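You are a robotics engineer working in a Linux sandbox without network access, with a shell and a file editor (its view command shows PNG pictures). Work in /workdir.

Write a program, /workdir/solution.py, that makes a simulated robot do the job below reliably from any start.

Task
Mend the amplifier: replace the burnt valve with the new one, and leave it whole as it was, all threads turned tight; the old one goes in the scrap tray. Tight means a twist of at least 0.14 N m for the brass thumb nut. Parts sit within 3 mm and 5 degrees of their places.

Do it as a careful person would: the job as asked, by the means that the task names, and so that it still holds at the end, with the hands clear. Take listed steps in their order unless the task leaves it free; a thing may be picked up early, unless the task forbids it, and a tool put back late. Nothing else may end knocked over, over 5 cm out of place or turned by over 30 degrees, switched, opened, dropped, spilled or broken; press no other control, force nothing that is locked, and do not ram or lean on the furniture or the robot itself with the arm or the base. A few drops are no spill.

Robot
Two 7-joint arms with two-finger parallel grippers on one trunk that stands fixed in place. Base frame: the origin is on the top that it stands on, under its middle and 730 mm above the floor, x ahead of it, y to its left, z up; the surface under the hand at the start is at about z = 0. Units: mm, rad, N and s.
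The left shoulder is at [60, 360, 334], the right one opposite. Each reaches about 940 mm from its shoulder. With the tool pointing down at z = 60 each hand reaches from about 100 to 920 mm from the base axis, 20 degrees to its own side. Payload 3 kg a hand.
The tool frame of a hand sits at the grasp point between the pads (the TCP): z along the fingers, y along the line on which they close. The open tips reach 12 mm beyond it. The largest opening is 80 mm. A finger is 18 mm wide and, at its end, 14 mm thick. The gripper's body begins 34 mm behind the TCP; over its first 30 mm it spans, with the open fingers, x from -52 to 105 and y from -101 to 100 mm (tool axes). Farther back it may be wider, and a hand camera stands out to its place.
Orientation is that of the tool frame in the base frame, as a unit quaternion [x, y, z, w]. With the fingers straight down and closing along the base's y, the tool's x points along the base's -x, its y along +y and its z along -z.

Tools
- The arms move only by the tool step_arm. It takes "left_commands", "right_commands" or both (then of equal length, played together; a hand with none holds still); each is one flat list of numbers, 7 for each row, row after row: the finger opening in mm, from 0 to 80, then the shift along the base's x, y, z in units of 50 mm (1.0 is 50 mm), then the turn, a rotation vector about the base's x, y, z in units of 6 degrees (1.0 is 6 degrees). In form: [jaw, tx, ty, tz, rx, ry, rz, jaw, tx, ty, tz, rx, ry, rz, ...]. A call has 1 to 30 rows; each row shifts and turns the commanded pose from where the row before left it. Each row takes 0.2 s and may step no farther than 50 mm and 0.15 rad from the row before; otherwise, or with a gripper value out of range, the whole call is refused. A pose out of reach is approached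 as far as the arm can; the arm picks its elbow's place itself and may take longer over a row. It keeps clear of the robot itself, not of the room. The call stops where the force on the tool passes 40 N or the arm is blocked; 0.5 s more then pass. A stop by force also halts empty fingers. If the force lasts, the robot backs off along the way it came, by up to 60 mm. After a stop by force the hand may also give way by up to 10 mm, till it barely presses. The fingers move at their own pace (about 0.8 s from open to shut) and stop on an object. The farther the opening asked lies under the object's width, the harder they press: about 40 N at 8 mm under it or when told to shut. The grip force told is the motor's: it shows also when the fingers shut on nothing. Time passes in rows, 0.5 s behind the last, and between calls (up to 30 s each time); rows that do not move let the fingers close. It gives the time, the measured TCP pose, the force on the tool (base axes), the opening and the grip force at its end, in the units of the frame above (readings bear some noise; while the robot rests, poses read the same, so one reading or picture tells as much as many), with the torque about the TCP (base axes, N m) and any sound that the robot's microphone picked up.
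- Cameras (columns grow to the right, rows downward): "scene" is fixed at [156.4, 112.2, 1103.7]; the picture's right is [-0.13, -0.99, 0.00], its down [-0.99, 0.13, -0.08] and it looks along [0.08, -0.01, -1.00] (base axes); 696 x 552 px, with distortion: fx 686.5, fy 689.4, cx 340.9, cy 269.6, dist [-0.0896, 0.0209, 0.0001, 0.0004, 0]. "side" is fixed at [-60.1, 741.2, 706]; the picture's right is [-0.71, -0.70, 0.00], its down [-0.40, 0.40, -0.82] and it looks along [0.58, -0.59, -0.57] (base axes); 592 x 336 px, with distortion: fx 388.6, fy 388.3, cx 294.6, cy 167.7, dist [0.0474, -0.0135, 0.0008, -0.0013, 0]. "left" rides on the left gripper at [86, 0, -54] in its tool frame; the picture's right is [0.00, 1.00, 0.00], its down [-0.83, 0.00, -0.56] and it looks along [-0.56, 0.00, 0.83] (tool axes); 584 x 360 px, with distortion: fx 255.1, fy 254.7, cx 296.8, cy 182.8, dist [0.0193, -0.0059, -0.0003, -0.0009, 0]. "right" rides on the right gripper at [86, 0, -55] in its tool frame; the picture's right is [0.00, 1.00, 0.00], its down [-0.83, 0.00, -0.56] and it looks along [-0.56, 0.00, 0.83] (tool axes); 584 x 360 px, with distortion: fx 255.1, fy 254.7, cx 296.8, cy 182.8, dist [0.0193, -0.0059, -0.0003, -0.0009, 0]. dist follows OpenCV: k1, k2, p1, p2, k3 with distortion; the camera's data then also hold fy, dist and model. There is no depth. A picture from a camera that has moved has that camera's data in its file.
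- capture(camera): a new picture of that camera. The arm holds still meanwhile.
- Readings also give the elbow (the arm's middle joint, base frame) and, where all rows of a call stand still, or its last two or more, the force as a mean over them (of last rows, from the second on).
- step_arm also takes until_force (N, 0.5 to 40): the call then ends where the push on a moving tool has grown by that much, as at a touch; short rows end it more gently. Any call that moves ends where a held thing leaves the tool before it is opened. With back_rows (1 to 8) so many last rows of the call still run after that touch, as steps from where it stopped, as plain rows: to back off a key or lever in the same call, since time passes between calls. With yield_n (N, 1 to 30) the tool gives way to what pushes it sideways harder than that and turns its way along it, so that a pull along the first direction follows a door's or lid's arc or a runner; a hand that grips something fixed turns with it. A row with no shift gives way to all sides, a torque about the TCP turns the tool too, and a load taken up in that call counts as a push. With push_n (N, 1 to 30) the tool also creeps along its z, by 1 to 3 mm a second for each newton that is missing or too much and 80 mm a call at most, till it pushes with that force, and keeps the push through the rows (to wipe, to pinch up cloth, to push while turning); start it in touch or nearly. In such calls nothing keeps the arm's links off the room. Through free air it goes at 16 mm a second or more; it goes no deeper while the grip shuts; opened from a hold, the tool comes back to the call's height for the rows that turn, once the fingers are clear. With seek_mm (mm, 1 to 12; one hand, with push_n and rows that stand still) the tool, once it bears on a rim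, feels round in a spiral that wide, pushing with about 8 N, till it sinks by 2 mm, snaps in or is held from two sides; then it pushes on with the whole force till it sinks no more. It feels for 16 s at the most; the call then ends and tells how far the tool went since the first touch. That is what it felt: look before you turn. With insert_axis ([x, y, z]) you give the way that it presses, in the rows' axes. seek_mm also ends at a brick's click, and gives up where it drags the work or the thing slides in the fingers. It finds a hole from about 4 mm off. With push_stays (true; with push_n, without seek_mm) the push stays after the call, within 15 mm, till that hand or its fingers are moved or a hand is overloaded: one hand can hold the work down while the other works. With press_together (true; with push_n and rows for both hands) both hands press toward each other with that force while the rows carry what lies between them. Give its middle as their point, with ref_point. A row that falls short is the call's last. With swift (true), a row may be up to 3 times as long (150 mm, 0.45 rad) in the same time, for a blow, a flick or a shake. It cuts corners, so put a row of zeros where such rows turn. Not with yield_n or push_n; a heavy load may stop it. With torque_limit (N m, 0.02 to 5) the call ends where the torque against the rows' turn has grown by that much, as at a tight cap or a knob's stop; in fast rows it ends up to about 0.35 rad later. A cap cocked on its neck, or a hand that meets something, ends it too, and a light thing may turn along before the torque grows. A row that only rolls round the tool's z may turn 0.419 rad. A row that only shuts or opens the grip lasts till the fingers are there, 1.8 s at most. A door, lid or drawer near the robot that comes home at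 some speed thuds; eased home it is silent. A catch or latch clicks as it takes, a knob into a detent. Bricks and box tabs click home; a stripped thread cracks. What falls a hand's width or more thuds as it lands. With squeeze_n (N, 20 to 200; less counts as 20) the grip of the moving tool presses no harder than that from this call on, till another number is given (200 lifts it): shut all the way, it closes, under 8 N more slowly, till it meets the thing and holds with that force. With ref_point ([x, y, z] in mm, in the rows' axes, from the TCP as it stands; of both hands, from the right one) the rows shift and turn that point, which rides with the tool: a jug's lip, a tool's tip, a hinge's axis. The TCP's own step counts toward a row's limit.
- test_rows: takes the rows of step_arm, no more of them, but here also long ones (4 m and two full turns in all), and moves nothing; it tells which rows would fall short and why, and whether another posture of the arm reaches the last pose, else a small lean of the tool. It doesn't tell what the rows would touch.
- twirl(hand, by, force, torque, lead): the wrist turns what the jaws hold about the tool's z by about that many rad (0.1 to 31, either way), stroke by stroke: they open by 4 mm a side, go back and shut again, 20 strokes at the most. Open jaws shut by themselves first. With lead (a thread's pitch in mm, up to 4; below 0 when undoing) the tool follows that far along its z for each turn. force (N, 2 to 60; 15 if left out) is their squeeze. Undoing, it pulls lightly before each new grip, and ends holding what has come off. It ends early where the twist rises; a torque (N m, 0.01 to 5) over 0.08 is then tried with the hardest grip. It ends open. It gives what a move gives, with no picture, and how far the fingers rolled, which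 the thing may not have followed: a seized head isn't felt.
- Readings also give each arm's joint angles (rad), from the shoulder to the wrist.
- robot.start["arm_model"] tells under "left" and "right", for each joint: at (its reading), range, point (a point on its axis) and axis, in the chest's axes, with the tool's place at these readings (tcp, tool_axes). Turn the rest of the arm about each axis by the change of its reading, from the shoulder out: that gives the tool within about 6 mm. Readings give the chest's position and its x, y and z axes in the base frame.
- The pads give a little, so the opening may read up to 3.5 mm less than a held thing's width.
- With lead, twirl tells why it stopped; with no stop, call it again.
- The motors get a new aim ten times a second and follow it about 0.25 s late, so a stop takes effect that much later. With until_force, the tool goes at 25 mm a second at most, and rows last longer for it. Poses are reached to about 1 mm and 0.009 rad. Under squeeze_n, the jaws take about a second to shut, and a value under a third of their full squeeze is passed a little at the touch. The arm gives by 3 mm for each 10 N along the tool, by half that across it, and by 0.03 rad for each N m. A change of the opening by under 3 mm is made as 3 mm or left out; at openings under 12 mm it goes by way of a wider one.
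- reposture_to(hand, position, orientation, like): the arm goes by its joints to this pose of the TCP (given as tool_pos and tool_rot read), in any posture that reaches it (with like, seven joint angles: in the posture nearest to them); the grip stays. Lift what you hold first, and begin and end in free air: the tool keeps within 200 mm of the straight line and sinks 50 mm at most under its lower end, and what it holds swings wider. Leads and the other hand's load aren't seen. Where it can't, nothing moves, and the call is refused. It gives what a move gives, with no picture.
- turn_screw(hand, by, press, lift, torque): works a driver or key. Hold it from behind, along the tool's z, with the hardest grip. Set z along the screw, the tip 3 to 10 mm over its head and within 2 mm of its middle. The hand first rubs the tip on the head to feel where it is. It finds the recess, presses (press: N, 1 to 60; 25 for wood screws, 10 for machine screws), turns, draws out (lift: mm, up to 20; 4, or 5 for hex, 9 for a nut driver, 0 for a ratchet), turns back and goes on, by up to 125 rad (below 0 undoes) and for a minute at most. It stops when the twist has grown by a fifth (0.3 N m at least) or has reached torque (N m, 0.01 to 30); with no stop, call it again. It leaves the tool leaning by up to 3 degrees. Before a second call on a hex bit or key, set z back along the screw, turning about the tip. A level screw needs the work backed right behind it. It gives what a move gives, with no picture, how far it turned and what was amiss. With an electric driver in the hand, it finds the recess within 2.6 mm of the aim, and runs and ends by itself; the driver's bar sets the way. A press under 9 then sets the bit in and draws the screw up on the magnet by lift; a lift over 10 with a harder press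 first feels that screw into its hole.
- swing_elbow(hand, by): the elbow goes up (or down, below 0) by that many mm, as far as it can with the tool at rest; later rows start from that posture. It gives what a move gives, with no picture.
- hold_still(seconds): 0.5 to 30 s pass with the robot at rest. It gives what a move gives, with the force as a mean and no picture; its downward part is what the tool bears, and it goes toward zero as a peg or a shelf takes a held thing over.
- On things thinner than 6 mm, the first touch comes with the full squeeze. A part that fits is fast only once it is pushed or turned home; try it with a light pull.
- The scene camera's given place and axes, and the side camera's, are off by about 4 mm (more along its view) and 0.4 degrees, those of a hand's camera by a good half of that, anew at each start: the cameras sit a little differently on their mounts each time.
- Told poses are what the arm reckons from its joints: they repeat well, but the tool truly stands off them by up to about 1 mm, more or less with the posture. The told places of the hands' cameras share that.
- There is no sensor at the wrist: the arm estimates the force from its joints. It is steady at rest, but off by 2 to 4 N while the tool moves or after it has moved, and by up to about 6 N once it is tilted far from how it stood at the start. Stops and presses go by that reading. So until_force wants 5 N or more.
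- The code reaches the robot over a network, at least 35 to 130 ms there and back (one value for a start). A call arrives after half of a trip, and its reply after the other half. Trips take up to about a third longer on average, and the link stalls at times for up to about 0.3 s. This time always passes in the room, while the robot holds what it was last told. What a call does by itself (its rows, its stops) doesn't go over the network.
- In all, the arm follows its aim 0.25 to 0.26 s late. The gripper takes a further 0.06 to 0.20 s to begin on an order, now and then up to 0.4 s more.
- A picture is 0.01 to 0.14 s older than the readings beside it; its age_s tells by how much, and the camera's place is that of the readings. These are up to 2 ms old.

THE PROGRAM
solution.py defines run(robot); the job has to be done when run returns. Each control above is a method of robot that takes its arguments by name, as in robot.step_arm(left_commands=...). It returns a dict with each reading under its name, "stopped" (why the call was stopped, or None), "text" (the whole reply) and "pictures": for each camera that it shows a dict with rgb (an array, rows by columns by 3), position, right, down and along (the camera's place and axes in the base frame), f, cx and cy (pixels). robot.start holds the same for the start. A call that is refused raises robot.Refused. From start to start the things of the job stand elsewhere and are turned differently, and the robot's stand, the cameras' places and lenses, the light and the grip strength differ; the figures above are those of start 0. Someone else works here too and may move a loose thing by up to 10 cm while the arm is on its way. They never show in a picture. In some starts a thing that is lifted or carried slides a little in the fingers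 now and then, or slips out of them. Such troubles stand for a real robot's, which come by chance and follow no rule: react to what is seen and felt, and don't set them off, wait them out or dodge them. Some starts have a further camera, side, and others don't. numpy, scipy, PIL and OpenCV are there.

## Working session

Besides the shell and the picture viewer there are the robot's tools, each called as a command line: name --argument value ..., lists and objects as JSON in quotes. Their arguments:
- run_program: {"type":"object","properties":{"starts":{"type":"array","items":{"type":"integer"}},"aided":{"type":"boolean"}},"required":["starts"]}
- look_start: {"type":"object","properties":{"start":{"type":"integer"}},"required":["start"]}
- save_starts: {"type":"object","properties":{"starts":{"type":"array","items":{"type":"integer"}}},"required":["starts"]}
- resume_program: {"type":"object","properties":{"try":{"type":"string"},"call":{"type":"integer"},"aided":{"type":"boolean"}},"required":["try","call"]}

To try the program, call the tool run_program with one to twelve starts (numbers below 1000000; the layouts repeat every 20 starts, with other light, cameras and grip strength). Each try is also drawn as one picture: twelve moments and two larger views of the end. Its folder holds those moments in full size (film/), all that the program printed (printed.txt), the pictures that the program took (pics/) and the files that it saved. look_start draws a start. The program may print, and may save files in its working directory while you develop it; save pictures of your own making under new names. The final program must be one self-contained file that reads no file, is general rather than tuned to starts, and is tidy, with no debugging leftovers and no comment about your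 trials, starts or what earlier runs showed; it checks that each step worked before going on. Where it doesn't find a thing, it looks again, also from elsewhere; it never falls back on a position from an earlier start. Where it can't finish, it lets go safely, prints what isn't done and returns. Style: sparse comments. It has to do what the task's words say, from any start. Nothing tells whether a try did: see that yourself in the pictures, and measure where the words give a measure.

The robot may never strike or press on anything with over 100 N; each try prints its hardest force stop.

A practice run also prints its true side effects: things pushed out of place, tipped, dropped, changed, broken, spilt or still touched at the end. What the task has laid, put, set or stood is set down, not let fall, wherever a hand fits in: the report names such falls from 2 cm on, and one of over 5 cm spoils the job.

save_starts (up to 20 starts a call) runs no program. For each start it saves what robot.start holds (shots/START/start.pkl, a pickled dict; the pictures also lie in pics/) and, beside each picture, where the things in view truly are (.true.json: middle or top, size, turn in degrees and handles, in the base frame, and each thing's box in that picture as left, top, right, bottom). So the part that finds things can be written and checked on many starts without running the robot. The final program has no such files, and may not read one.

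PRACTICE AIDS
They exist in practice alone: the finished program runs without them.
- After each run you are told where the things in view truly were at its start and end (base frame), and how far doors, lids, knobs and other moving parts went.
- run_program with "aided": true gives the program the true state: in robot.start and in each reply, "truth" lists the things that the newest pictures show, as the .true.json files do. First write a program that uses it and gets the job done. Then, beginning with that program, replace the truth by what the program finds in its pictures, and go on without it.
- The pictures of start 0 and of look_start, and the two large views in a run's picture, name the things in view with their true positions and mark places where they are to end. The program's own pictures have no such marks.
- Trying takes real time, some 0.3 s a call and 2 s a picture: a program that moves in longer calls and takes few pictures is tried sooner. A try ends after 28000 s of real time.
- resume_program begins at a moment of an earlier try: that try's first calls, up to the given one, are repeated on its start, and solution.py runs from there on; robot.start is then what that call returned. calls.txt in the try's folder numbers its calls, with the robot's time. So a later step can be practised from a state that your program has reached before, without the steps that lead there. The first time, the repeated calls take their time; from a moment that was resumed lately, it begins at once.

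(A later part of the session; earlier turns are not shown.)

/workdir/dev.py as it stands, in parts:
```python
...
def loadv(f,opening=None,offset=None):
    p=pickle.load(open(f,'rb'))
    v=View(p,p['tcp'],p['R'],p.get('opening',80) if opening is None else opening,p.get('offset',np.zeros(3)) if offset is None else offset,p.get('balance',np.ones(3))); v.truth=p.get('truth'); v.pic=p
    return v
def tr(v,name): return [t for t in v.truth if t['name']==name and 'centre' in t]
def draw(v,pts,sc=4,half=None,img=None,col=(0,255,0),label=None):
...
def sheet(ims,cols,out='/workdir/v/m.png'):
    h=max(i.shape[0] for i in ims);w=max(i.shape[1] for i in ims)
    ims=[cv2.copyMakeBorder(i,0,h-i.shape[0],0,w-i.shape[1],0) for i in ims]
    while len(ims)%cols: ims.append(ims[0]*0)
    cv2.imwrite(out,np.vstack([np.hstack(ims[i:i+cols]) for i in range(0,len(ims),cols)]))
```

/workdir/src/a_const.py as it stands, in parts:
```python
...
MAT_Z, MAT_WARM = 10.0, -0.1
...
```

```bash
cd /workdir && cat src/f_job.py
```

```text
class Job:
    def __init__(self, robot):
        readings = dict(robot.start)
        self.left, self.right = Arm(robot, "left", readings), Arm(robot, "right", readings)
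        self.arm, self.parked = self.left, []
        self.amp = self.tray = self.block = self.ground = self.leaflet = self.wall = None
        self.cage = self.shield = self.valve = None
        self.nuts, self.studs, self.seats, self.set_aside = {}, {}, {}, {}
        self.put_down, self.carries = None, []
        self.asides = itertools.cycle([0 * X, 0 * X, 40 * Y, 40 * Y, -40 * X, -40 * X])

    def park(self, arm):
        if arm not in self.parked:
            arm.unwind()
            if self.amp is not None:
                arm.fly((350, self.amp[1] + 540, 440) if arm is self.left else (380, -520, 440), DOWN)
            self.parked.append(arm)

    def use(self, arm):
        self.park(self.right if arm is self.left else self.left)
        self.arm = arm
        if arm in self.parked:
            self.parked.remove(arm)
        return arm

    # Finding things

    def survey(self):
        views = []
        for arm, y in ((self.left, 330), (self.right, -120)):
            self.arm, fits = arm, []
            for yaw in (0, 15, -15):
                view = arm.look_down(np.array([400, y, 470]), yaw, 50)
                fits.append(camera_offset(view))
                if fits[-1][1] > 0.8:
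                    break
            arm.offset = arm.offset + max(fits, key=lambda fit: fit[1])[0]
            arm.balance = arm.balance * white_balance(arm.view())
            views.append(arm.look_down(np.array([400, y, 470]) + next(self.asides)))
        self.ground = ground = Ground(views)
        self.amp = need(ground.amplifier(), "the amplifier")
        self.tray = need(ground.tray(), "the scrap tray")
        self.block = need(ground.block(), "the wooden block")
        self.leaflet, self.wall = ground.leaflet(self.amp), ground.far_edge()

    def roomy(self, eye):
        """The nearest place for the camera at which the wrist is clear of the trunk and the wall."""
        return np.array([np.clip(eye[0], 320, self.wall - 235), *eye[1:]])

    def look_at_amplifier(self, arm, caged):
        for shift, height in ((0, 430), (-30, 380), (20, 480)):
            view = arm.look_down(place(self.amp, (40 + shift, shift, height)), self.amp[2])
            pose = fit_chassis(view, self.amp, caged)
            if pose is None:
                pose = Ground([view]).amplifier()
                pose = None if pose is None else fit_chassis(view, pose, caged)
            if pose is not None:
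                break
        self.amp = need(pose, "the amplifier")
        return view

    def solids(self):
        """What stands on the mat while the amplifier is open, as (pose, box, top)."""
        solids = [(self.amp, box, top) for box, top in FITTINGS + [(CHASSIS, CHASSIS_Z), ((-12, 44, 112, 144), NUT_TOP)]]
        solids += [(self.block, BLOCK, BLOCK_Z - 1), (self.tray, TRAY, TRAY_Z), (self.wall * X, WALL, 2000)] + self.leaflet
        return solids + [solid for part in self.set_aside.values() for solid in part]

    def free_spot(self, box, near, yaw):
        """The pose nearest to near at which such a box stands on the bare mat."""
        ground = self.ground
        spots = ground.points[ground.fitting(ground.mat & (gaps(self.solids(), ground.points) > 0), box, yaw, 11)]
        check(len(spots), "the mat has no free place")
        return at(spots[np.argmin(np.linalg.norm(spots - at(near, 0), axis=1))], yaw)

    # The thumb nuts. end is 1 for the left one, which the right arm works, and -1 for the right one.

    def over_nut(self, end, swing=35):
        return pointing(self.amp[2] + 180 - end * (90 - swing), 36)

    def look_at_end(self, end):
        """Looks at this end of the chassis. Returns the arm, its view and the pose of the amplifier in it."""
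        arm = self.use(self.right if end > 0 else self.left)
        for _ in range(2):
            arm.travel(place(self.amp, (0, end * STUD_Y, 230)), self.over_nut(end), 32)
            view = arm.view()
            pose = fit_chassis(view, self.amp, True)
            if pose is not None:
                return arm, view, pose
            self.look_at_amplifier(arm, True)
        raise Trouble("the amplifier wasn't found")

    def close_in_on_nut(self, arm, end, nut):
        """Brings the open fingers around the nut whose top is at about this place. Returns its true place."""
        for height, reach in ((45, 8), (22, 5)):
            arm.fly(nut + height * Z, self.over_nut(end))
            nut = need(find_nut(arm.view(), nut, reach), "the nut")
        arm.fly(nut + 20 * Z, self.over_nut(end))
        arm.approach(nut + 3.5 * Z, self.over_nut(end))
        return nut

    def feel_nut(self, arm, end, nut):
        """The height of the TCP with the shut fingertips on the nut."""
        axes = self.over_nut(end)
        tips = at(nut - axes @ (-9, 0, 12), nut[2] + 15)
        arm.move(at(arm.aim, tips[2] + 10), axes)
        arm.jaw = 0.0
        arm.move(tips + 10 * Z)
        arm.rest(2, squeeze_n=25)
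        arm.touch(tips[2], above=8)
        arm.shift(-0.7 * Z)
        height = arm.tcp[2]
        arm.move(tips + 10 * Z)
        arm.open(32)
        arm.fly(at(nut, tips[2] + 10), axes)
        return height

    def grip_nut(self, arm, p, force):
        """Grips the nut on its stud. That draws the hand over its middle, and p is corrected by as much."""
        before, across = arm.tcp, arm.axes[:, 1]
        check(abs(arm.grip(force) - NUT_WIDTH) < 3, "the fingers missed the nut")
        p += 0.8 * across * ((arm.tcp - before) @ across)

    def stroke(self, arm, end, p, sense, **options):
        """Turns the nut by the little that the cage leaves room for; sense 1 undoes it."""
        first, last = (20, 50) if sense * end > 0 else (50, 20)
        arm.move(p, self.over_nut(end, first))
        self.grip_nut(arm, p, 60 if sense > 0 else 40)
        stopped = arm.move(p, self.over_nut(end, last), swing=4, **options)
        arm.open(32)
        return stopped

    def spin(self, arm, end, p, sense, cycles):
        """Spins a loose nut by wiping it with each finger in turn."""
        axes = self.over_nut(end, 25)
        across, middle = axes[:, 1], p - 2 * unit(axes[:, 2] * [1, 1, 0])
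        along = sense * np.cross(Z, across)
        arm.move(p, axes)
        arm.open(24)
        cycle = [middle + 7 * a * along + 3.7 * b * across for a, b in ((-1, -1), (1, -1), (1, 1), (-1, 1))]
        arm.follow([(corner, axes) for corner in [middle - 7 * along] + cycle * cycles + [middle - 7 * along, p]])

    def comes_up(self, arm, p):
        self.grip_nut(arm, p, 25)
        height = arm.tcp[2]
        arm.shift(3 * Z)
        free = arm.tcp[2] - height > 2
        if not free:
            arm.shift(-3 * Z)
        return free

    def lay_nut_down(self, arm, end):
        spot = place(self.amp, (31.5, end * 131, NUT_TOP - 3))
        arm.move(at(arm.aim, 102), step=10)
        arm.move(at(spot, 102), self.over_nut(end), step=15)
        arm.touch(CHASSIS_Z + NUT_GRIP)
        self.nuts[end] = spot
        arm.open(28)
        arm.shift(40 * Z)

    def take_off_nut(self, end):
        arm, view, amp = self.look_at_end(end)
        self.put_down = lambda arm: self.lay_nut_down(arm, end)
        nut = find_nut(view, place(amp, (0, end * STUD_Y, NUT_TOP)), 5)
        if nut is None and end in self.nuts:
            return
        nut = self.close_in_on_nut(arm, end, need(nut, "the nut"))
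        p = nut + 3.5 * Z
        if end not in self.seats:
            self.studs[end] = (nut - at(amp, 0)) @ rz(amp[2])
            self.seats[end] = self.feel_nut(arm, end, nut)
            arm.approach(p, self.over_nut(end))
        for batch in range(16):
            for _ in range(2 * (batch % 8 == 0)):
                self.stroke(arm, end, p, 1)
            self.spin(arm, end, p, 1, 6)
            p[2] = min(p[2] + 0.9, NUT_TOP + 7.5)
            if batch > 2 and self.comes_up(arm, p):
                self.nuts[end], arm.held = nut, arm.opening
                return self.lay_nut_down(arm, end)
            arm.open(32)
        raise Trouble("the nut doesn't come off")

    def put_on_nut(self, end):
        arm, view, amp = self.look_at_end(end)
        self.put_down = lambda arm: self.lay_nut_down(arm, end)
        stud = place(amp, self.studs[end])
        if find_nut(view, stud + 3 * Z, 3) is None:
            arm.jaw = 28.0
            nut = need(find_nut(view, self.nuts[end], 40), "the nut")
            self.nuts[end] = self.close_in_on_nut(arm, end, nut)
            check(arm.take(25, NUT_WIDTH), "the fingers missed the nut")
            self.start_nut(arm, end, stud)
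        else:
            self.close_in_on_nut(arm, end, stud + 3 * Z)
        self.run_nut_down(arm, end, stud)

    def start_nut(self, arm, end, stud):
        arm.move(at(arm.aim, 102), step=10)
        arm.fly(at(stud, 102), self.over_nut(end))
        for _ in range(3):
            nut = need(find_nut(arm.view(), arm.tcp - 3.5 * Z, 6), "the nut")
            arm.move(at(arm.tcp + stud - nut, 100), self.over_nut(end))
            if arm.touch(86, above=11) < 89 or arm.seek(4, 3) < 89:
                break
            arm.fly(at(stud, 102), self.over_nut(end))
        else:
            raise Trouble("the nut doesn't go on its stud")
        p = at(stud, 84.5)
        for _ in range(5):
            arm.held = None
            arm.move(at(arm.aim, arm.tcp[2] - 1.5), self.over_nut(end, 35 - 15 * end), swing=4)
            if not self.comes_up(arm, p):
                return arm.open(32)
            arm.shift(-3 * Z)
            arm.open(32)
            arm.move(at(stud, 86), self.over_nut(end, 35 + 15 * end))
            arm.grip(25)
        raise Trouble("the nut's thread doesn't catch")

    def tighten(self, arm, end, p):
        """Tells whether the nut has borne the twist that was asked in three strokes."""
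        borne = 0
        for _ in range(10):
            borne += self.stroke(arm, end, p, -1, torque_limit=TIGHT)
            if borne == 3:
                return True
        return False

    def run_nut_down(self, arm, end, stud):
        p, rise = at(stud, NUT_TOP + 3.5), 5.0
        self.grip_nut(arm, p, 25)
        arm.open(32)
        for _ in range(6):
            for _ in range(int(rise) + 2):
                self.spin(arm, end, p + np.clip(rise - 1, 0, 4) * Z, -1, 6)
                rise -= 0.9
            arm.open(32)
            for _ in range(2):
                self.stroke(arm, end, p, -1)
            rise = self.feel_nut(arm, end, at(p, NUT_TOP)) - self.seats[end]
            arm.approach(p, self.over_nut(end))
            if rise < 0.9 and self.tighten(arm, end, p):
                break
        else:
            raise Trouble("the nut doesn't get tight")
        arm.move(axes=self.over_nut(end))
        arm.shift(40 * Z)

    # The cage

    def set_cage_down(self, arm):
        axes = pointing(self.cage[2] - 90)
        arm.move(at(arm.aim, CLEAR_Z), step=15)
        arm.fly((self.cage[0], self.amp[1] - 40, CLEAR_Z), axes, step=25)
        arm.fly(at(self.cage, MAT_Z + CAGE_GRIP + 40), axes, step=25)
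        arm.touch(MAT_Z + CAGE_GRIP)
        arm.open(40)
        arm.shift(50 * Z)

    def take_off_cage(self):
        arm = self.use(self.left)
        self.look_at_amplifier(arm, True)
        self.put_down = self.set_cage_down
        if self.cage is None:
            self.cage = self.free_spot(CAGE_FOOT, (245, -165), self.amp[2])
            self.set_aside["cage"] = [(self.cage, CAGE_BODY[0], CAGE_BODY[1] - CHASSIS_Z + MAT_Z),
                                      (self.cage, HANDLE, CAGE_GRIP + 14), (self.cage, CAGE_FOOT, MAT_Z + 3)]
        axes = pointing(self.amp[2] - 90)
        for aside in (0, -12, 12):
            handle = place(self.amp, (aside, 0, CHASSIS_Z + CAGE_GRIP))
            arm.travel(handle + 48 * Z, axes, 48, 0 if aside else CLEAR_Z)
            if arm.touch(handle[2], above=48, below=0) > handle[2] + 3:
                arm.shift(4 * Z)
            if arm.aim[2] < handle[2] + 27 and arm.take(60, 12):
                break
            arm.open(48)
            arm.move(handle + 48 * Z)
        else:
            raise Trouble("the fingers missed the cage")
        arm.move(at(self.amp, arm.aim[2]), step=4, until_force=8)
        check(not arm.shift(20 * Z, step=5, until_force=16), "the cage doesn't come off")
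        self.set_cage_down(arm)

    def put_on_cage(self):
        arm = self.use(self.left)
        self.look_at_amplifier(arm, False)
        for height in (150, 50):
            arm.travel(place(self.cage, (0, height / 4, MAT_Z + CAGE_GRIP + height)), pointing(self.cage[2] - 90), 60,
                       0 if height < 100 else CLEAR_Z)
            seen = need(find_cage(arm.view()), "the cage")
            turned = wrap(2 * (seen[2] - self.cage[2])) / 2
            if apart(seen, self.cage) > 6 or abs(turned) > 3:
                self.cage = at(seen, self.cage[2] + turned)
        handle, axes = at(self.cage, MAT_Z + CAGE_GRIP), pointing(self.cage[2] - 90)
        arm.jaw = 40.0
        arm.fly(handle + 25 * Z, axes)
        arm.approach(handle, axes)
        check(arm.take(60, 12), "the fingers missed the cage")
        self.put_down = self.set_cage_down
        seat, axes = at(self.amp, CHASSIS_Z + CAGE_GRIP), pointing(self.amp[2] - 90)
        arm.move(handle + 40 * Z, step=15)
        arm.fly((handle[0], self.amp[1] - 40, CLEAR_Z), axes, step=25)
        arm.fly(at(seat, CLEAR_Z), axes, step=25)
        check(not arm.move(seat + 28 * Z, axes, step=10, until_force=10), "the cage doesn't go over the valves")
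        for along, twist in ((0, 0), (0, 0.8), (0, -0.8), (5, 0), (-5, 0), (0, 1.6), (0, -1.6)):
            arm.move(place(self.amp, (0, along, seat[2] + 28)), rz(twist) @ axes, step=8)
            height = arm.touch(seat[2], above=28)
            if height < seat[2] + 7 or arm.seek(5, 4) < height - 9:
                arm.open(40)
                return arm.shift(50 * Z)
        raise Trouble("the cage doesn't go on its studs")

    # The shield and the burnt valve

    def reach_into_socket(self, arm, jaw, z):
        self.look_at_amplifier(arm, False)
        p, axes = place(self.amp, (0, SOCKET_Y, z)), pointing(self.amp[2] + 90)
        arm.travel(at(p, 158), axes, jaw)
        arm.approach(p, axes)

    def set_shield_down(self, arm):
        arm.move(at(arm.aim, CARRY_Z), step=20)
        arm.travel(at(self.shield, MAT_Z + SHIELD_GRIP + 30), pointing(self.amp[2] + 90), height=CARRY_Z)
        arm.touch(MAT_Z + SHIELD_GRIP)
        arm.open(56)
        arm.shift(50 * Z)

    def take_off_shield(self):
        arm = self.use(self.right)
        self.put_down = self.set_shield_down
        if self.shield is None:
            self.shield = self.free_spot(SHIELD, place(self.amp, (48, -185, 0)), 0)
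            self.set_aside["shield"] = [(self.shield, SHIELD, MAT_Z + 76)]
< truncated lines 334-349 >
...points[gaps(self.solids(), points) > 5]), "the shield")
            self.shield = at(pose, 0)
        if abs(pose[4]) < 70:
            for side in (1, -1):
                arm.look_down(self.roomy(at(pose, 290) + side * 200 * rz(pose[3])[:, 0]))
        return Rod(pose[:3], pose[3], pose[4], 54)

    def stand_shield_up(self, arm):
        """Finds the shield anew. If it has fallen, stands it up, or first lays it where that can be done."""
        points = self.ground.points[::14, ::14].reshape(-1, 3)
        spots = [at(p, yaw) for p in points if apart(p, self.tray) < 220 for yaw in range(0, 360, 45) if self.has_room(at(p, yaw))]
        standing = [(apart(spot, self.tray) / 100, Rod(at(spot, MAT_Z + 38), spot[2], 90, 54)) for spot in spots
                    if self.strain(arm, Rod(at(spot, MAT_Z + 38), self.amp[2] + 90, 90, 70), (0, 90, 24, 0)) < 8]
        lying = cheapest([Rod(at(spot, MAT_Z + 20), spot[2], 0, 54) for spot in spots],
                         lambda rod: self.strain(arm, rod, RAISING[0]), 60)
        for _ in range(4):
            shield = self.look_for_shield(self.use(arm))
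            if shield.frame[2, 0] > 0.94:
                return
            plan = self.plan_carry(shield, RAISING, standing) or self.plan_carry(shield, CARRYING, lying)
            carrier, grasp, end = need(plan, "a way to take the shield")
            p, axes = shield.grasp(*grasp)
            self.use(carrier).travel(p + 50 * Z, axes, shield.jaw)
            carrier.approach(p, axes)
            self.put_down = lambda arm: self.set_rod_down(arm, p, axes)
            check(carrier.take(30, 39.5), "the fingers missed the shield")
            carrier.move(at(p, 170), step=15)
            self.set_rod_down(carrier, *end.grasp(*grasp[:4]))
            self.shield = at(end.middle, 0)

    def take_shield(self, arm, axes):
        for height in (110, 40):
            top = at(self.shield, MAT_Z + 76)
            arm.travel(top + height * Z, axes, 60, 0 if height < 100 else CLEAR_Z)
            seen = need(find_shield(arm.view(), top, 10), "the shield")
            check(apart(seen, top) < 12, "the shield has moved")
            if apart(seen, top) > 4:
                self.shield = at(seen, 0)
        arm.fly(at(self.shield, MAT_Z + 96), axes)
        arm.approach(at(self.shield, MAT_Z + SHIELD_GRIP), axes)
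        check(arm.take(30, 39.5), "the fingers missed the shield")

    def put_on_shield(self):
        arm, axes = self.use(self.right), pointing(self.amp[2] + 90)
        if not self.set_aside.pop("shield", None):
            self.stand_shield_up(arm)
        self.look_at_amplifier(arm, False)
        self.take_shield(arm, axes)
        self.put_down = self.set_shield_down
        seat = place(self.amp, (0, SOCKET_Y, CHASSIS_Z + SHIELD_GRIP))
        arm.travel(at(seat, 220), axes, height=CARRY_Z)
        for _ in range(3):
            check(arm.touch(seat[2], above=100) < seat[2] + 35, "the shield doesn't go over the valve")
            if arm.press_home(18, seat[2] + 4):
                arm.open(56)
                return arm.shift(50 * Z)
            arm.move(at(seat, arm.aim[2] + 12), axes)
        raise Trouble("the shield doesn't snap home")

    def scrap_burnt_valve(self):
        arm = self.use(self.right)
        self.reach_into_socket(arm, 44, 114)
        check(arm.take(30, 27), "the fingers missed the burnt valve")
        self.put_down = self.lay_in_tray
        arm.shift(20 * Z, step=3)
        self.lay_in_tray(arm)

    def lay_in_tray(self, arm):
        axes, load = pointing(-70, 58), block_of((-19, 19), (-19, 19), (-20, 68), 90)
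        for _ in range(4):
            arm.travel(at(self.tray, 225) + 130 * rz(-70)[:, 0], pointing(-70, CAMERA_LEAN), height=CARRY_Z)
            self.tray = need(Ground([arm.view().hide(load)]).tray(), "the scrap tray")
            p = at(self.tray, 55) + 14 * rz(-70)[:, 0]
            arm.fly(p + 110 * Z, axes, step=30)
            arm.fly(p + 45 * Z, axes, step=20)
            if shows_tray(arm.view().hide(load), self.tray):
                arm.touch(p[2], above=30, below=12)
                arm.open(50)
                return arm.shift(60 * Z)
        raise Trouble("the scrap tray wasn't found")

    # The new valve

    def look_for_valve(self, arm):
        if arm.wound(0.6):
            arm.unwind()
        for eye in ((400, 200, 470), (330, 100, 430), (450, 300, 470), (350, -100, 470)):
            view = arm.look_down(np.array(eye) + self.amp[1] * Y)
            self.valve = find_valve(view, view.eye, 400, self.tray)
            if self.valve is not None:
                break
        need(self.valve, "the new valve")
        view = arm.look_down(self.roomy(at(self.valve, 300)))
        self.valve = need(find_valve(view, self.valve, 120, self.tray), "the new valve")

    def strain(self, arm, rod, grasp):
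        """How awkward this grasp of the rod is; inf where there's no room for it."""
        p, axes = rod.grasp(*grasp)
        lean, roll = np.abs(np.degrees(np.arcsin(np.clip(axes[2, :2], -1, 1))))
        along, depth = grasp[2:4]
        wrist = apart(p - 210 * axes[:, 2], arm.shoulder)
        turned = abs(arm.heading(p, axes) - bearing(p - arm.shoulder))
        if not (270 < wrist < 795 and turned < 150 and rod.fits_palm(p, axes) and hand_room(self.solids(), p, axes, rod.jaw) > 4):
            return np.inf
        cramped = max(0, 335 - wrist) / 10 + max(0, wrist - 740) / 30
        return lean / 20 + roll / 8 + abs(along) / 8 + (depth - 5) ** 2 / 10 + cramped + turned / 150

    def can_upright(self, valve):
        forearm = place(valve, [(100, -85, 235)])
        return (abs(wrap(valve[2] + 10)) < 65 and clearance(self.leaflet, forearm) > 58
                and self.strain(self.left, lying_valve(valve), UPRIGHTING) < 6)

    def has_room(self, spot):
        outline = place(spot, block_of((-52, 52), (-32, 32), (MAT_Z, MAT_Z)))
        return clearance(self.solids(), outline) > 0 and self.ground.covers(outline)

    def good_spots(self):
        """Poses around the block in which the valve can be stood up, even if it rolls a little, as (cost, rod)."""
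        points, best = grid(np.arange(-130, 60, 20), np.arange(-30, 150, 20)).reshape(-1, 3), place(self.block, (10, 95, 0))
        spots = [at(p, yaw) for p in place(self.block, points) for yaw in (0, -30, 30, -60)]
        return [(apart(spot, best) / 80 + abs(spot[2]) / 40, lying_valve(spot)) for spot in spots
                if self.has_room(spot) and all(self.can_upright(spot + error) for error in ((5, -7, -5), (-5, -7, 5)))]

    def plan_carry(self, rod, grasps, ends):
        """An arm, its grasp of the rod, and to which of the ends, given as (cost, rod), it can carry that; or None."""
        self.park(self.left)
        self.park(self.right)

        def cost(way):
            return self.strain(way[0], rod, way[1]) + 1.5 * self.carries.count((way[0], way[1][0]))

        plans = [(first + second, arm, grasp, end)
                 for first, (arm, grasp) in cheapest(list(itertools.product((self.left, self.right), grasps)), cost, 40)
                 for second, (_, end) in cheapest(ends, lambda end: end[0] + self.strain(arm, end[1], grasp[:4]) / 2, 21)[::5]]
        for _, arm, grasp, end in sorted(plans, key=lambda plan: plan[0]):
            start = rod.grasp(*grasp)
            if arm.reaches(arm.route(arm.pose, start, CLEAR_Z) + self.low_route(arm, start, end.grasp(*grasp[:4]))):
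                self.carries.append((arm, grasp[0]))
                return arm, grasp, end
        return None

    def low_route(self, arm, start, end):
        """The lowest route on which a lying valve and the hand pass everything."""
        solids = self.solids()
        for height in range(70, 220, 20):
            corners = arm.route(start, end, height)
            if all(hand_room(solids, p, axes, 27) > 12 and clearance(solids, ring(55, -30, 16)[:, 0] + p) > 0
                   for p, axes in between(start, corners, 20, 10) if p[2] > height - 1):
                break
        return corners

    def set_rod_down(self, arm, p, axes):
        for corner in self.low_route(arm, arm.pose, (p + 24 * Z, axes)):
            arm.fly(*corner, step=30)
        arm.touch(p[2])
        arm.open(arm.opening + 17)
        arm.shift(60 * Z)

    def grasp_valve(self, arm, grasp):
        for height in (100, 35):
            p, axes = lying_valve(self.valve).grasp(*grasp)
            arm.travel(p + height * Z, axes, 44, 0 if height < 100 else CLEAR_Z)
            seen = need(find_valve(arm.view(), self.valve, 10), "the new valve")
            check(apart(seen, self.valve) < 10 and abs(wrap(seen[2] - self.valve[2])) < 14, "the new valve has moved")
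            if grasp == UPRIGHTING or arm is self.right:
                self.valve = seen
        pose = lying_valve(self.valve).grasp(*grasp)
        arm.approach(*pose)
        self.put_down = lambda arm: self.set_rod_down(arm, *pose)
        check(arm.take(30, 26.5 if grasp[2] > 0 else 29.5), "the fingers missed the new valve")

    def stand_valve_up(self, arm):
        view = arm.look_down(at(self.block, 300))
        hole = need(find_hole(view, at(self.block, BLOCK_Z)), "the block's hole")
        self.block = at(hole, self.block[2])
        for _ in range(3):
            self.look_for_valve(self.use(self.left))
            if self.can_upright(self.valve):
                break
            plan = self.plan_carry(lying_valve(self.valve), CARRYING, self.good_spots())
            carrier, grasp, end = need(plan, "a way to take the new valve")
            self.grasp_valve(self.use(carrier), grasp)
            self.set_rod_down(carrier, *end.grasp(*grasp[:4]))
        else:
            raise Trouble("the new valve doesn't lie well")
        if arm.wound(0.2):
            arm.unwind()
        self.grasp_valve(arm, UPRIGHTING)
        arm.shift(70 * Z, step=15)
        axes = pointing(-75, -47)
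        p = at(hole, 64.3) - 3.5 * rz(-75)[:, 0]
        arm.fly(at(hole, 125), pointing(-35), step=30)
        arm.fly(at(p, 115), axes)
        find_base(arm.view(), at(hole - p, -38.3) + arm.tcp, X, Z)
        check(arm.touch(p[2], above=35, below=8) < p[2] + 6 or arm.seek(5, 6) < p[2] + 6, "the new valve doesn't go into the block")
        arm.open(50)
        arm.shift(-50 * axes[:, 2])
        arm.shift(60 * Z)

    def look_at_block(self, arm, yaw, height=0):
        """Whether the valve stands in the block, and the bearing of its stripe if that shows from this side."""
        foot = at(self.block, BLOCK_Z)
        arm.travel(at(foot, 125) - 20 * rz(yaw)[:, 0], pointing(yaw), 60, height)
        view = arm.view()
        seen = find_base(view, foot, X)
        return seen is not None, find_stripe(view, foot if seen is None else seen)

    def look_for_stripe(self, arm):
        for yaw in (0, -70, -140, 70, 140, -35, -105, 35, 105):
            _, stripe = self.look_at_block(arm, yaw, 0 if yaw else CLEAR_Z)
            if stripe is not None and abs(wrap(stripe - 180 - yaw)) > 25:
                _, stripe = self.look_at_block(arm, np.clip(wrap(stripe - 180), -145, 145))
            if stripe is not None:
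                return stripe
        raise Trouble("the new valve's stripe wasn't found")

    def plug_valve_in(self, arm):
        if arm.wound(0.6):
            arm.unwind()
        self.look_at_amplifier(arm, False)
        stripe = self.look_for_stripe(arm)
        yaw = min((wrap(stripe - 180 + aside) for aside in (-40, 40)), key=abs)
        arm.travel(at(self.block, 115), pointing(yaw), 44, 0)
        arm.approach(at(self.block, BLOCK_Z + VALVE_GRIP), pointing(yaw))
        self.put_down = lambda arm: self.stand_in_block(arm, yaw)
        check(arm.take(45, 26.5), "the fingers missed the new valve")
        arm.shift(25 * Z, step=8)
        socket = place(self.amp, (0, SOCKET_Y, 64))
        arm.travel(at(socket, 190), pointing(wrap(yaw + self.amp[2] + 180 - stripe)), height=CARRY_Z - 20)
        for _ in range(3):
            view = arm.view()
            seen = find_socket(view, socket)
            foot = need(find_base(view, arm.tcp - VALVE_GRIP * Z, Z), "the new valve")
            error = wrap(self.amp[2] + 180 - need(find_stripe(view, foot), "the new valve's stripe"))
            error -= np.clip(error, -4, 4) / 2
            p = (socket if seen is None else seen) - rz(error) @ (foot - arm.tcp)
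            arm.fly(at(p, 165), rz(error) @ arm.axes)
            arm.touch(114, above=40)
            if arm.press_home(30, 123.5):
                arm.open(40)
                return arm.shift(60 * Z)
            arm.shift(20 * Z, step=4)
            arm.fly(at(socket, 190), arm.aim_axes)
        raise Trouble("the new valve doesn't go into its socket")

    def fit_new_valve(self):
        arm = self.use(self.left)
        if self.valve is None or not self.look_at_block(arm, 0, CLEAR_Z)[0]:
            self.stand_valve_up(arm)
        self.plug_valve_in(arm)

    def stand_in_block(self, arm, yaw):
        arm.travel(at(self.block, BLOCK_Z + VALVE_GRIP + 45), pointing(yaw), height=CARRY_Z - 20)
        arm.touch(BLOCK_Z + VALVE_GRIP, above=45)
        arm.seek(5, 4)
        arm.open(44)
        arm.shift(60 * Z)

    # The order of work

    def recover(self):
        """Sets down what the hand holds, and draws the hand back."""
        arm = self.arm
        if arm.held:
            with contextlib.suppress(Trouble):
                return self.put_down(arm)
        with contextlib.suppress(Trouble):
            if arm.held:
                arm.touch(MAT_Z + 20, above=500)
            arm.open(np.clip(arm.opening + 8, 32, 80))
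            arm.shift(60 * Z)

    def steps(self):
        return [("look over the bench", self.survey),
                ("take off the left nut", lambda: self.take_off_nut(1)),
                ("take off the right nut", lambda: self.take_off_nut(-1)),
                ("take off the cage", self.take_off_cage),
                ("take off the shield", self.take_off_shield),
                ("put the burnt valve in the scrap tray", self.scrap_burnt_valve),
                ("plug the new valve in", self.fit_new_valve),
                ("put on the shield", self.put_on_shield),
                ("put on the cage", self.put_on_cage),
                ("screw on the right nut", lambda: self.put_on_nut(-1)),
                ("screw on the left nut", lambda: self.put_on_nut(1))]

    def attempt(self, step):
        for _ in range(8):
            try:
                step()
                return None
            except Trouble as trouble:
                fault = trouble
                self.recover()
        return fault


def run(robot):
    job = Job(robot)
    steps = job.steps()
    for index, (_, step) in enumerate(steps):
        fault = job.attempt(step)
        if fault:
            print(f"Stopped because {fault}. Not done:", "; ".join(name for name, _ in steps[index:]))
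            break
    job.park(job.left)
    job.park(job.right)
```

```bash
cd /workdir && sed -n 325,356p src/f_job.py; cat dbg.py; cat dev.py; cat t_can.py; cat ed.py; cat lg.sh
```

```text
        arm.open(56)
        arm.shift(50 * Z)

    def take_off_shield(self):
        arm = self.use(self.right)
        self.put_down = self.set_shield_down
        if self.shield is None:
            self.shield = self.free_spot(SHIELD, place(self.amp, (48, -185, 0)), 0)
            self.set_aside["shield"] = [(self.shield, SHIELD, MAT_Z + 76)]
        self.reach_into_socket(arm, 56, CHASSIS_Z + SHIELD_GRIP)
        if not arm.take(30, 39.5):
            return arm.open(56)
        arm.shift(15 * Z, step=5)
        self.set_shield_down(arm)

    def look_for_shield(self, arm):
        """The shield as a rod, however it stands or lies."""
        span = np.arange(-150, 151, 10)
        if arm.wound(0.4):
            arm.unwind()
        for reach in (1, 0.3):
            points = at(self.shield, 45) + reach * grid(span, span)
            eye = self.roomy(at(self.shield, 330 + 60 * reach) + 30 * X + next(self.asides))
            views = [arm.look_down(eye + side * Y) for side in (-70, 70)]
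            pose = need(find_can(views, points[gaps(self.solids(), points) > 5]), "the shield")
            self.shield = at(pose, 0)
        if abs(pose[4]) < 70:
            for side in (1, -1):
                arm.look_down(self.roomy(at(pose, 290) + side * 200 * rz(pose[3])[:, 0]))
        return Rod(pose[:3], pose[3], pose[4], 54)

    def stand_shield_up(self, arm):


# ---- development hooks ----
import pickle as _pk, sys as _sys
np.set_printoptions(precision=2, suppress=True, linewidth=220)
_LOG = []
def log(*a):
    if not _LOG: _LOG.append(open('log.txt', 'w'))
    print(*a, file=_LOG[0], flush=True)
def _where(skip=2):
    f, names = _sys._getframe(skip), []
    while f:
        n = f.f_code.co_name
        if n == 'run': break
        if not n.startswith(('_', '<')) and n not in ('follow', 'move', 'rest', 'shift', 'view', 'call'): names.append(n)
        f = f.f_back
    return names[::-1]
_N = [0]
_call = Arm.call
def _logged_call(self, name, **kw):
    reply = _call(self, name, **kw); _N[0] += 1
    w = _where()
    if name == 'capture':
        p = reply['pictures'][self.side]
        fn = 'p%04d_%s_%s' % (_N[0], self.side[0], w[-1] if w else 'run')
        _pk.dump({**p, 'tcp': self.tcp, 'R': self.axes, 'opening': self.opening, 'offset': self.offset, 'balance': self.balance, 'truth': reply.get('truth'), 'where': w}, open(fn + '.pkl', 'wb'))
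        log(_N[0], 'PIC', fn)
    else:
        extra = [l[:110] for l in reply['text'].split('\n') if not l.startswith(('left joints', 'right joints', 'left_', 'right_', 'chest', 'time_s', 'head pan', 'stops so'))]
        opts = {k: v for k, v in kw.items() if not k.endswith('commands') and name == 'step_arm'}
        log(_N[0], '%.1f' % reply['time_s'], self.side[0], '/'.join(w[-3:]), name if name != 'step_arm' else '', opts or '', 'at', self.tcp, 'F', self.read('force'), 'T', self.read('torque'), 'op', self.opening, self.read('grip_force'), 'j', self.read('joint angles'), extra or '')
    return reply
Arm.call = _logged_call
def now(readings, name): return [t for t in readings.get('truth') or [] if t['name'] == name and 'centre' in t]
def _fmt(x):
    if isinstance(x, (np.ndarray, float, np.floating)): return str(np.round(x, 2))
    if isinstance(x, tuple): return '(' + ', '.join(_fmt(y) for y in x) + ')'
    return str(x)[:60]
def _wrap(name, holder=None):
    f = globals()[name] if holder is None else getattr(holder, name)
    def g(*a, **k):
        r = f(*a, **k)
        log('   =', name, _fmt(r), '<-', [_fmt(x) for x in a if isinstance(x, np.ndarray) and x.size < 5])
        return r
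    if holder is None: globals()[name] = g
    else: setattr(holder, name, g)
for _n in ('camera_offset', 'white_balance', 'fit_chassis', 'find_nut', 'find_valve', 'find_cage', 'find_shield', 'find_hole', 'find_can', 'find_socket', 'find_stripe', 'find_base', 'shows_tray'): _wrap(_n)
for _n in ('amplifier', 'tray', 'block', 'leaflet'): _wrap(_n, Ground)
for _n in ('touch', 'seek', 'reaches'): _wrap(_n, Arm)
if 'Job' in globals():
    for _n in ('feel_nut', 'free_spot', 'plan_carry', 'comes_up'): _wrap(_n, Job)
    _tinit = Trouble.__init__
    def _ti(self, *a):
        _tinit(self, *a); log('!!! TROUBLE', a, _where()); print('!', _N[0], _where()[1:3], str(a[0])[:80])
    Trouble.__init__ = _ti
    _view = Arm.view
    _last = {}
    def _v(self):
        v = _view(self)
        out = []
        for t in self.readings.get('truth') or []:
            if 'centre' not in t: continue
            k = t['name'] + ('' if 'nut' not in t['name'] else 'L' if t['centre'][1] > _last.get('amplifier chassis', [[0, 75]])[0][1] else 'R')
            s = (t['centre'], t['yaw'], t['tilt'])
            if _last.get(k) != s: out.append((k,) + s); _last[k] = s
        if out: log('   TRUTH', out)
        return v
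    Arm.view = _v
    _spin = Job.spin
    def _sp(self, arm, *a):
        _spin(self, arm, *a)
        if 'truth' in self.left.robot.start and _PEEK: arm.view()
    Job.spin = _sp
    _stroke = Job.stroke
    def _st(self, arm, *a, **k):
        r = _stroke(self, arm, *a, **k); log('   = stroke', int(r))
        if 'truth' in self.left.robot.start and _PEEK: arm.view()
        return r
    Job.stroke = _st
_PEEK = True
_PEEK = False
if 'Job' in globals():
    _reaches2 = Arm.reaches
    def _r2(self, *a, **k):
        _N[0] += 1
        return _reaches2(self, *a, **k)
    Arm.reaches = _r2
    _attempt = Job.attempt
    _STEP = [0]
    def _dump(job):
        d = {k: v for k, v in job.__dict__.items() if not isinstance(v, Arm) and k not in ('parked', 'ground', 'robot', 'put_down', 'asides', 'carries')}
        arms = {a.side: {k: v for k, v in a.__dict__.items() if k not in ('robot', 'readings')} for a in (job.left, job.right)}
        g = None if job.ground is None else {k: v for k, v in job.ground.__dict__.items() if k != 'views'}
        _pk.dump((d, arms, g, job.arm.side, [a.side for a in job.parked], _N[0]), open('state%02d.pkl' % _STEP[0], 'wb'))
        log('STATE', _STEP[0], 'call', _N[0])
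    def _restore(job, path):
        d, arms, g, side, parked, n = _pk.load(open(path, 'rb'))
        job.__dict__.update(d)
        if 'set_aside' not in d:
            if job.cage is not None: job.set_aside['cage'] = [(job.cage, CAGE_BODY[0], 104), (job.cage, HANDLE, 125), (job.cage, CAGE_FOOT, 13)]
            if job.shield is not None: job.set_aside['shield'] = [(job.shield, SHIELD, 86)]
        for s, a in arms.items(): getattr(job, s).__dict__.update(a)
        if g is not None:
            job.ground = Ground.__new__(Ground); job.ground.__dict__.update(g); job.wall = job.ground.far_edge()
        job.arm, job.parked, _N[0] = getattr(job, side), [getattr(job, s) for s in parked], n
    def _at(self, step):
        _dump(self); _STEP[0] += 1
        return _attempt(self, step)
    Job.attempt = _at
    def _resume(path, first, last=99):
        init, steps = Job.__init__, Job.steps
        def i2(self, robot):
            init(self, robot); _restore(self, path); _STEP[0] = first
        Job.__init__ = i2
        Job.steps = lambda self: steps(self)[first:last]
import glob,pickle,sys,os
import numpy as np
np.set_printoptions(precision=2,suppress=True,linewidth=200)
for f in sorted(glob.glob('/workdir/src/[a-z]_*.py')): exec(compile(open(f).read(),f,'exec'))
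def loadv(f,opening=None,offset=None):
    p=pickle.load(open(f,'rb'))
    v=View(p,p['tcp'],p['R'],p.get('opening',80) if opening is None else opening,p.get('offset',np.zeros(3)) if offset is None else offset,p.get('balance',np.ones(3))); v.truth=p.get('truth'); v.pic=p
    return v
def tr(v,name): return [t for t in v.truth if t['name']==name and 'centre' in t]
def draw(v,pts,sc=4,half=None,img=None,col=(0,255,0),label=None):
    uv=v.project(np.asarray(pts,float).reshape(-1,3)); c=(uv.min(0)+uv.max(0))/2
    half=half or int((uv.max(0)-uv.min(0)).max()/2+10)
    hx,hy=(half,half) if np.isscalar(half) else half
    M=np.array([[sc,0,sc*(hx-c[0])],[0,sc,sc*(hy-c[1])]],float)
    src=v.rgb[...,::-1] if img is None else img
    im=cv2.warpAffine(np.clip(src,0,255).astype(np.uint8),M,(int(2*hx*sc),int(2*hy*sc)),flags=cv2.INTER_CUBIC)
    if im.ndim==2: im=cv2.cvtColor(im,cv2.COLOR_GRAY2BGR)
    for u in uv@M[:,:2].T+M[:,2]: cv2.circle(im,(int(round(u[0])),int(round(u[1]))),1,col,-1)
    if label: cv2.putText(im,label,(3,12),0,.42,(0,255,255),1)
    return im
def sheet(ims,cols,out='/workdir/v/m.png'):
    h=max(i.shape[0] for i in ims);w=max(i.shape[1] for i in ims)
    ims=[cv2.copyMakeBorder(i,0,h-i.shape[0],0,w-i.shape[1],0) for i in ims]
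    while len(ims)%cols: ims.append(ims[0]*0)
    cv2.imwrite(out,np.vstack([np.hstack(ims[i:i+cols]) for i in range(0,len(ims),cols)]))
from plan import *
for run,fs in (('044_start25',['p0292*','p0295*']),('044_start25',['p0302*','p0297*']),('044_start100',['p0319*','p0322*']),('044_start25',['p0282*','p0285*'])):
    job=job_of(run); near=job.shield; job.shield=None
    vs=[loadv(glob.glob(f'runs/{run}/'+f)[0]) for f in fs]
    span=np.arange(-150,151,10.); pts=(at(near,45)+grid(span,span)); pts=pts[gaps(job.solids(),pts)>5]
    t=time.time(); print(find_can(vs,pts), tr(vs[0],'valve shield')[0], time.time()-t)
def sub(f,a,b,n=1):
    s=open(f).read()
    assert s.count(a)>=1,(f,a)
    if n==1: assert s.count(a)==1,(f,a,s.count(a))
    open(f,'w').write(s.replace(a,b))
def cut(f,a,z,b):
    s=open(f).read(); assert s.count(a)==1,(a,s.count(a)); i=s.index(a); j=s.index(z,i)
    open(f,'w').write(s[:i]+b+s[j:])
A,B,C,D,E,F,K='src/a_base.py','src/b_view.py','src/c_find.py','src/d_plan.py','src/e_arm.py','src/f_job.py','src/a_const.py'
#!/bin/bash
# lg.sh dir [from] [to] : short log
awk -v a=${2:-0} -v b=${3:-99999} '/^[0-9]+ /{n=$1} n>=a&&n<=b' runs/$1/log.txt | grep -v " PIC " | sed -E "s/\"(left|right) joints allow[^\"]*\",? ?//" | sed -E 's/ T \[[^]]*\]//; s/ j \[[^]]*\]//; s/ +/ /g; s/\[ /[/g; s/ \]/]/g; s/stopped in row/stop/; s/\(left hand\)|\(right hand\)//' | cut -c1-${W:-190}
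```

```bash
cd /workdir && ls runs/046_start25/*.pkl | tr '\n' ' ' ; cat plan.py | head -40; cat > t.py <<'E'
from dev import *
ims=[]
for n in ('0329','0331','0334','0338','0342','0346','0362','0364','0367','0371','0375','0379'):
    f=glob.glob(f'runs/046_start25/p{n}*')[0]
    v=loadv(f); t=tr(v,'valve shield')
    print(n,v.eye,t and (t[0]['centre'],t[0]['yaw'],t[0]['tilt']))
    c=np.array([572,-267,30.])
    ims.append(draw(v,[c],sc=3,half=60,label=n))
sheet(ims,4)
E
python t.py
```

```text
runs/046_start25/p0282_r_look_down.pkl runs/046_start25/p0285_r_take_shield.pkl runs/046_start25/p0287_r_take_shield.pkl runs/046_start25/p0292_r_look_down.pkl runs/046_start25/p0294_r_look_down.pkl runs/046_start25/p0297_r_look_down.pkl runs/046_start25/p0301_r_look_down.pkl runs/046_start25/p0305_r_look_down.pkl runs/046_start25/p0309_r_look_down.pkl runs/046_start25/p0329_r_look_down.pkl runs/046_start25/p0331_r_look_down.pkl runs/046_start25/p0334_r_look_down.pkl runs/046_start25/p0338_r_look_down.pkl runs/046_start25/p0342_r_look_down.pkl runs/046_start25/p0346_r_look_down.pkl runs/046_start25/p0362_r_look_down.pkl runs/046_start25/p0364_r_look_down.pkl runs/046_start25/p0367_r_look_down.pkl runs/046_start25/p0371_r_look_down.pkl runs/046_start25/p0375_r_look_down.pkl runs/046_start25/p0379_r_look_down.pkl runs/046_start25/p0400_r_look_down.pkl runs/046_start25/p0402_r_look_down.pkl runs/046_start25/p0405_r_look_down.pkl runs/046_start25/p0409_r_look_down.pkl runs/046_start25/p0412_r_look_down.pkl runs/046_start25/p0415_r_take_shield.pkl runs/046_start25/p0417_r_take_shield.pkl runs/046_start25/state07.pkl from dev import *
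import time,collections
class R:
    start=pickle.load(open('/workdir/shots/0/start.pkl','rb'))
def job_of(run):
    job=Job(R)
    d,arms,g,side,parked,n=pickle.load(open(f'/workdir/runs/{run}/state06.pkl','rb'))
    job.__dict__.update(d); job.ground=Ground.__new__(Ground); job.ground.__dict__.update(g)
    job.set_aside={'cage':[(job.cage, CAGE_BODY[0], 104), (job.cage, HANDLE, 125), (job.cage, CAGE_FOOT, 13)],'shield':[(job.shield, SHIELD, 86)]}
    job.wall=job.ground.far_edge(); job.leaflet=job.ground.leaflet(job.amp)
    return job
if __name__=='__main__':
  for run in ('037_start6','037_start1','037_start18'):
    job=job_of(run); t=time.time(); sp=job.good_spots(); print(run,len(sp),time.time()-t)
    for yaw in (0,-30,30,-60): print(yaw,[(int(s[0]),int(s[1]-job.amp[1])) for s in sp if s[2]==yaw])
0329 [ 462.75 -293.28  393.81] ([572.0, -267.0, 30.0], -2.0, 90)
0331 [ 462.46 -154.79  393.52] ([572.0, -267.0, 30.0], -2.0, 90)
0334 [ 463.06 -283.19  352.32] ([572.0, -267.0, 30.0], -2.0, 90)
0338 [ 461.74 -143.49  350.41] ([572.0, -267.0, 30.0], -2.0, 90)
0342 [ 430.54 -103.    293.31] ([572.0, -267.0, 30.0], -2.0, 90)
0346 [ 462.36 -394.21  293.03] ([572.0, -267.0, 30.0], -2.0, 90)
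0362 [ 462.96 -317.98  393.31] ([570.0, -266.0, 30.0], -2.0, 90)
0364 [ 462.24 -177.39  392.31] ([570.0, -266.0, 30.0], -2.0, 90)
0367 [ 462.24 -337.3   349.92] ([570.0, -266.0, 30.0], -2.0, 90)
0371 [ 462.44 -196.49  351.21] ([570.0, -266.0, 30.0], -2.0, 90)
0375 [ 462.25 -465.49  293.91] ([570.0, -266.0, 30.0], -2.0, 90)
0379 [462.66 -65.69 293.22] ([570.0, -266.0, 30.0], -2.0, 90)
```

View /workdir/v/m.png

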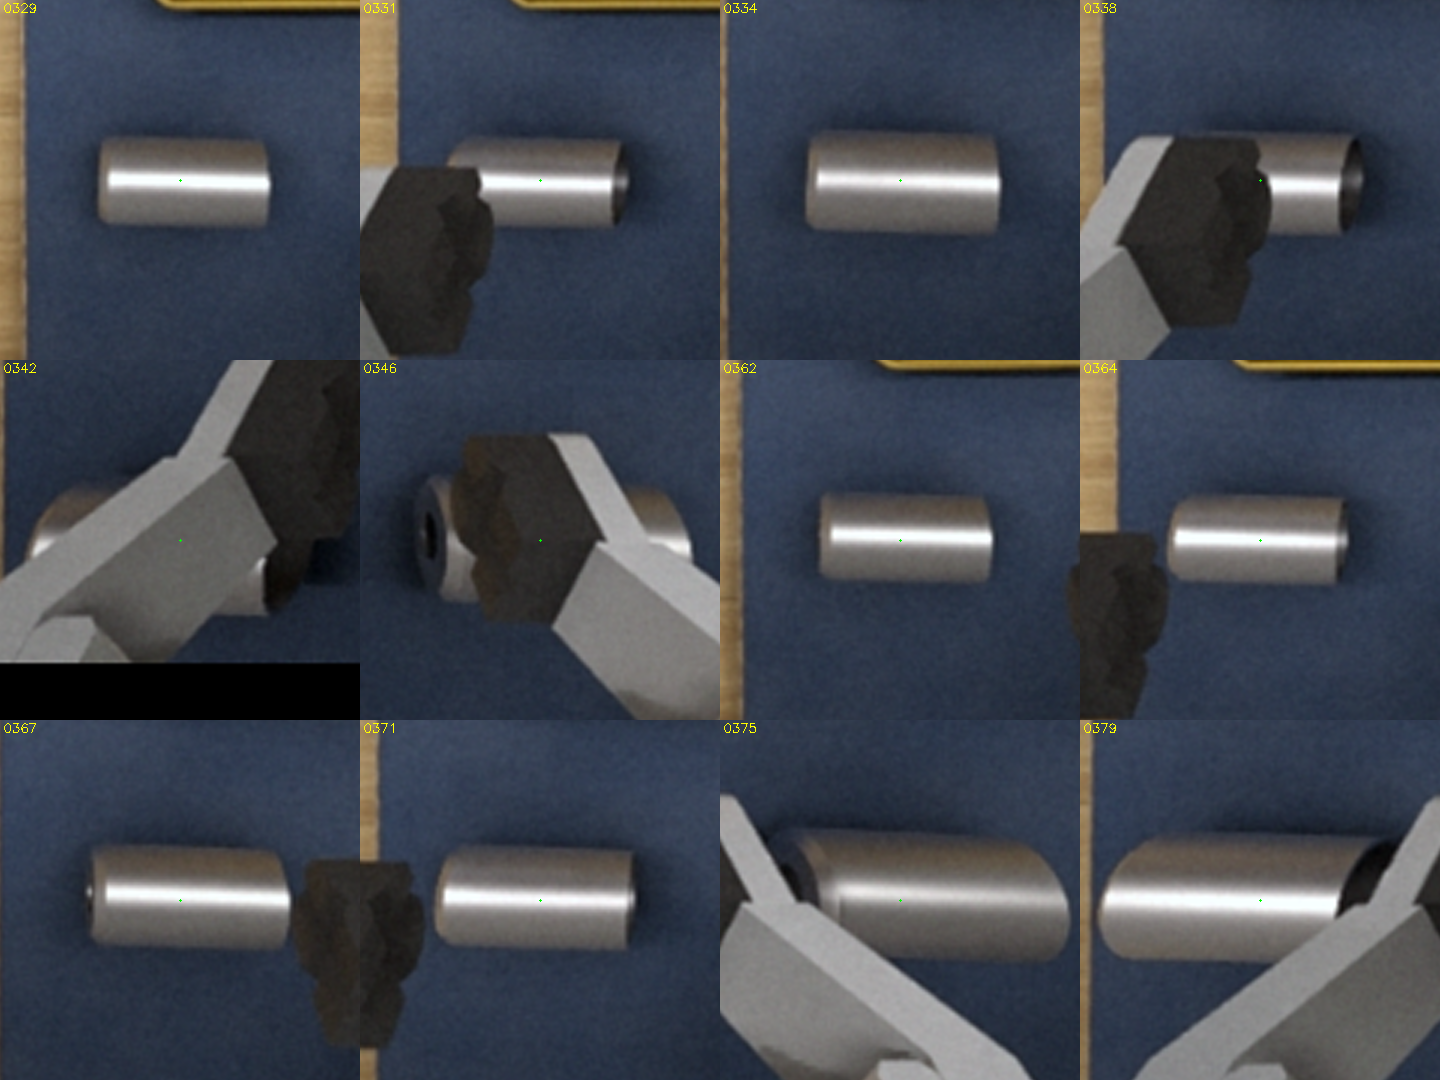

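```bash
cd /workdir && cat > t.py <<'E'
from dev import *
ims=[]
for run,n in (('046_start25','0334'),('046_start25','0371'),('046_start25','0297'),('046_start25','0301'),('046_start25','0405'),('046_start25','0409')):
    f=glob.glob(f'runs/{run}/p{n}*')[0]
    v=loadv(f); t=tr(v,'valve shield')
    print(n,v.eye,t and (t[0]['centre'],t[0]['yaw'],t[0]['tilt']))
    c=np.array(t[0]['centre'])
    steel=np.clip((0.2 - np.abs(v.warm - 0.03)) / 0.1, 0, 1)* np.clip((v.grey / np.median(v.grey[v.warm < MAT_WARM]) - 0.7) / 0.3, 0, 1)
    ims.append(draw(v,[c],sc=4,half=45,label=n)); ims.append(draw(v,[c],sc=4,half=45,img=steel*255))
sheet(ims,4)
E
python t.py; grep -h "valve shield" runs/044_start100/log.txt | grep -o "('valve shield[^)]*)" | tail -5
```

```text
0334 [ 463.06 -283.19  352.32] ([572.0, -267.0, 30.0], -2.0, 90)
0371 [ 462.44 -196.49  351.21] ([570.0, -266.0, 30.0], -2.0, 90)
0297 [ 344.85 -181.49  351.31] ([311.0, -111.0, 50.0], -92.0, 49)
0301 [344.85 -40.69 351.31] ([311.0, -111.0, 50.0], -92.0, 49)
0405 [ 461.64 -274.91  350.62] ([547.0, -204.0, 48.0], -179.0, 0)
0409 [ 462.55 -134.09  350.92] ([547.0, -204.0, 48.0], -179.0, 0)
('valve shield', [352.0, 181.0, 98.0], -90.0, 0)
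('valve shield', [353.0, 181.0, 98.0], -90.0, 0)
('valve shield', [402.0, -60.0, 48.0], -90.0, 0)
('valve shield', [374.0, -59.0, 49.0], -90.0, 2)
('valve shield', [313.0, -58.0, 49.0], -91.0, 51)
```

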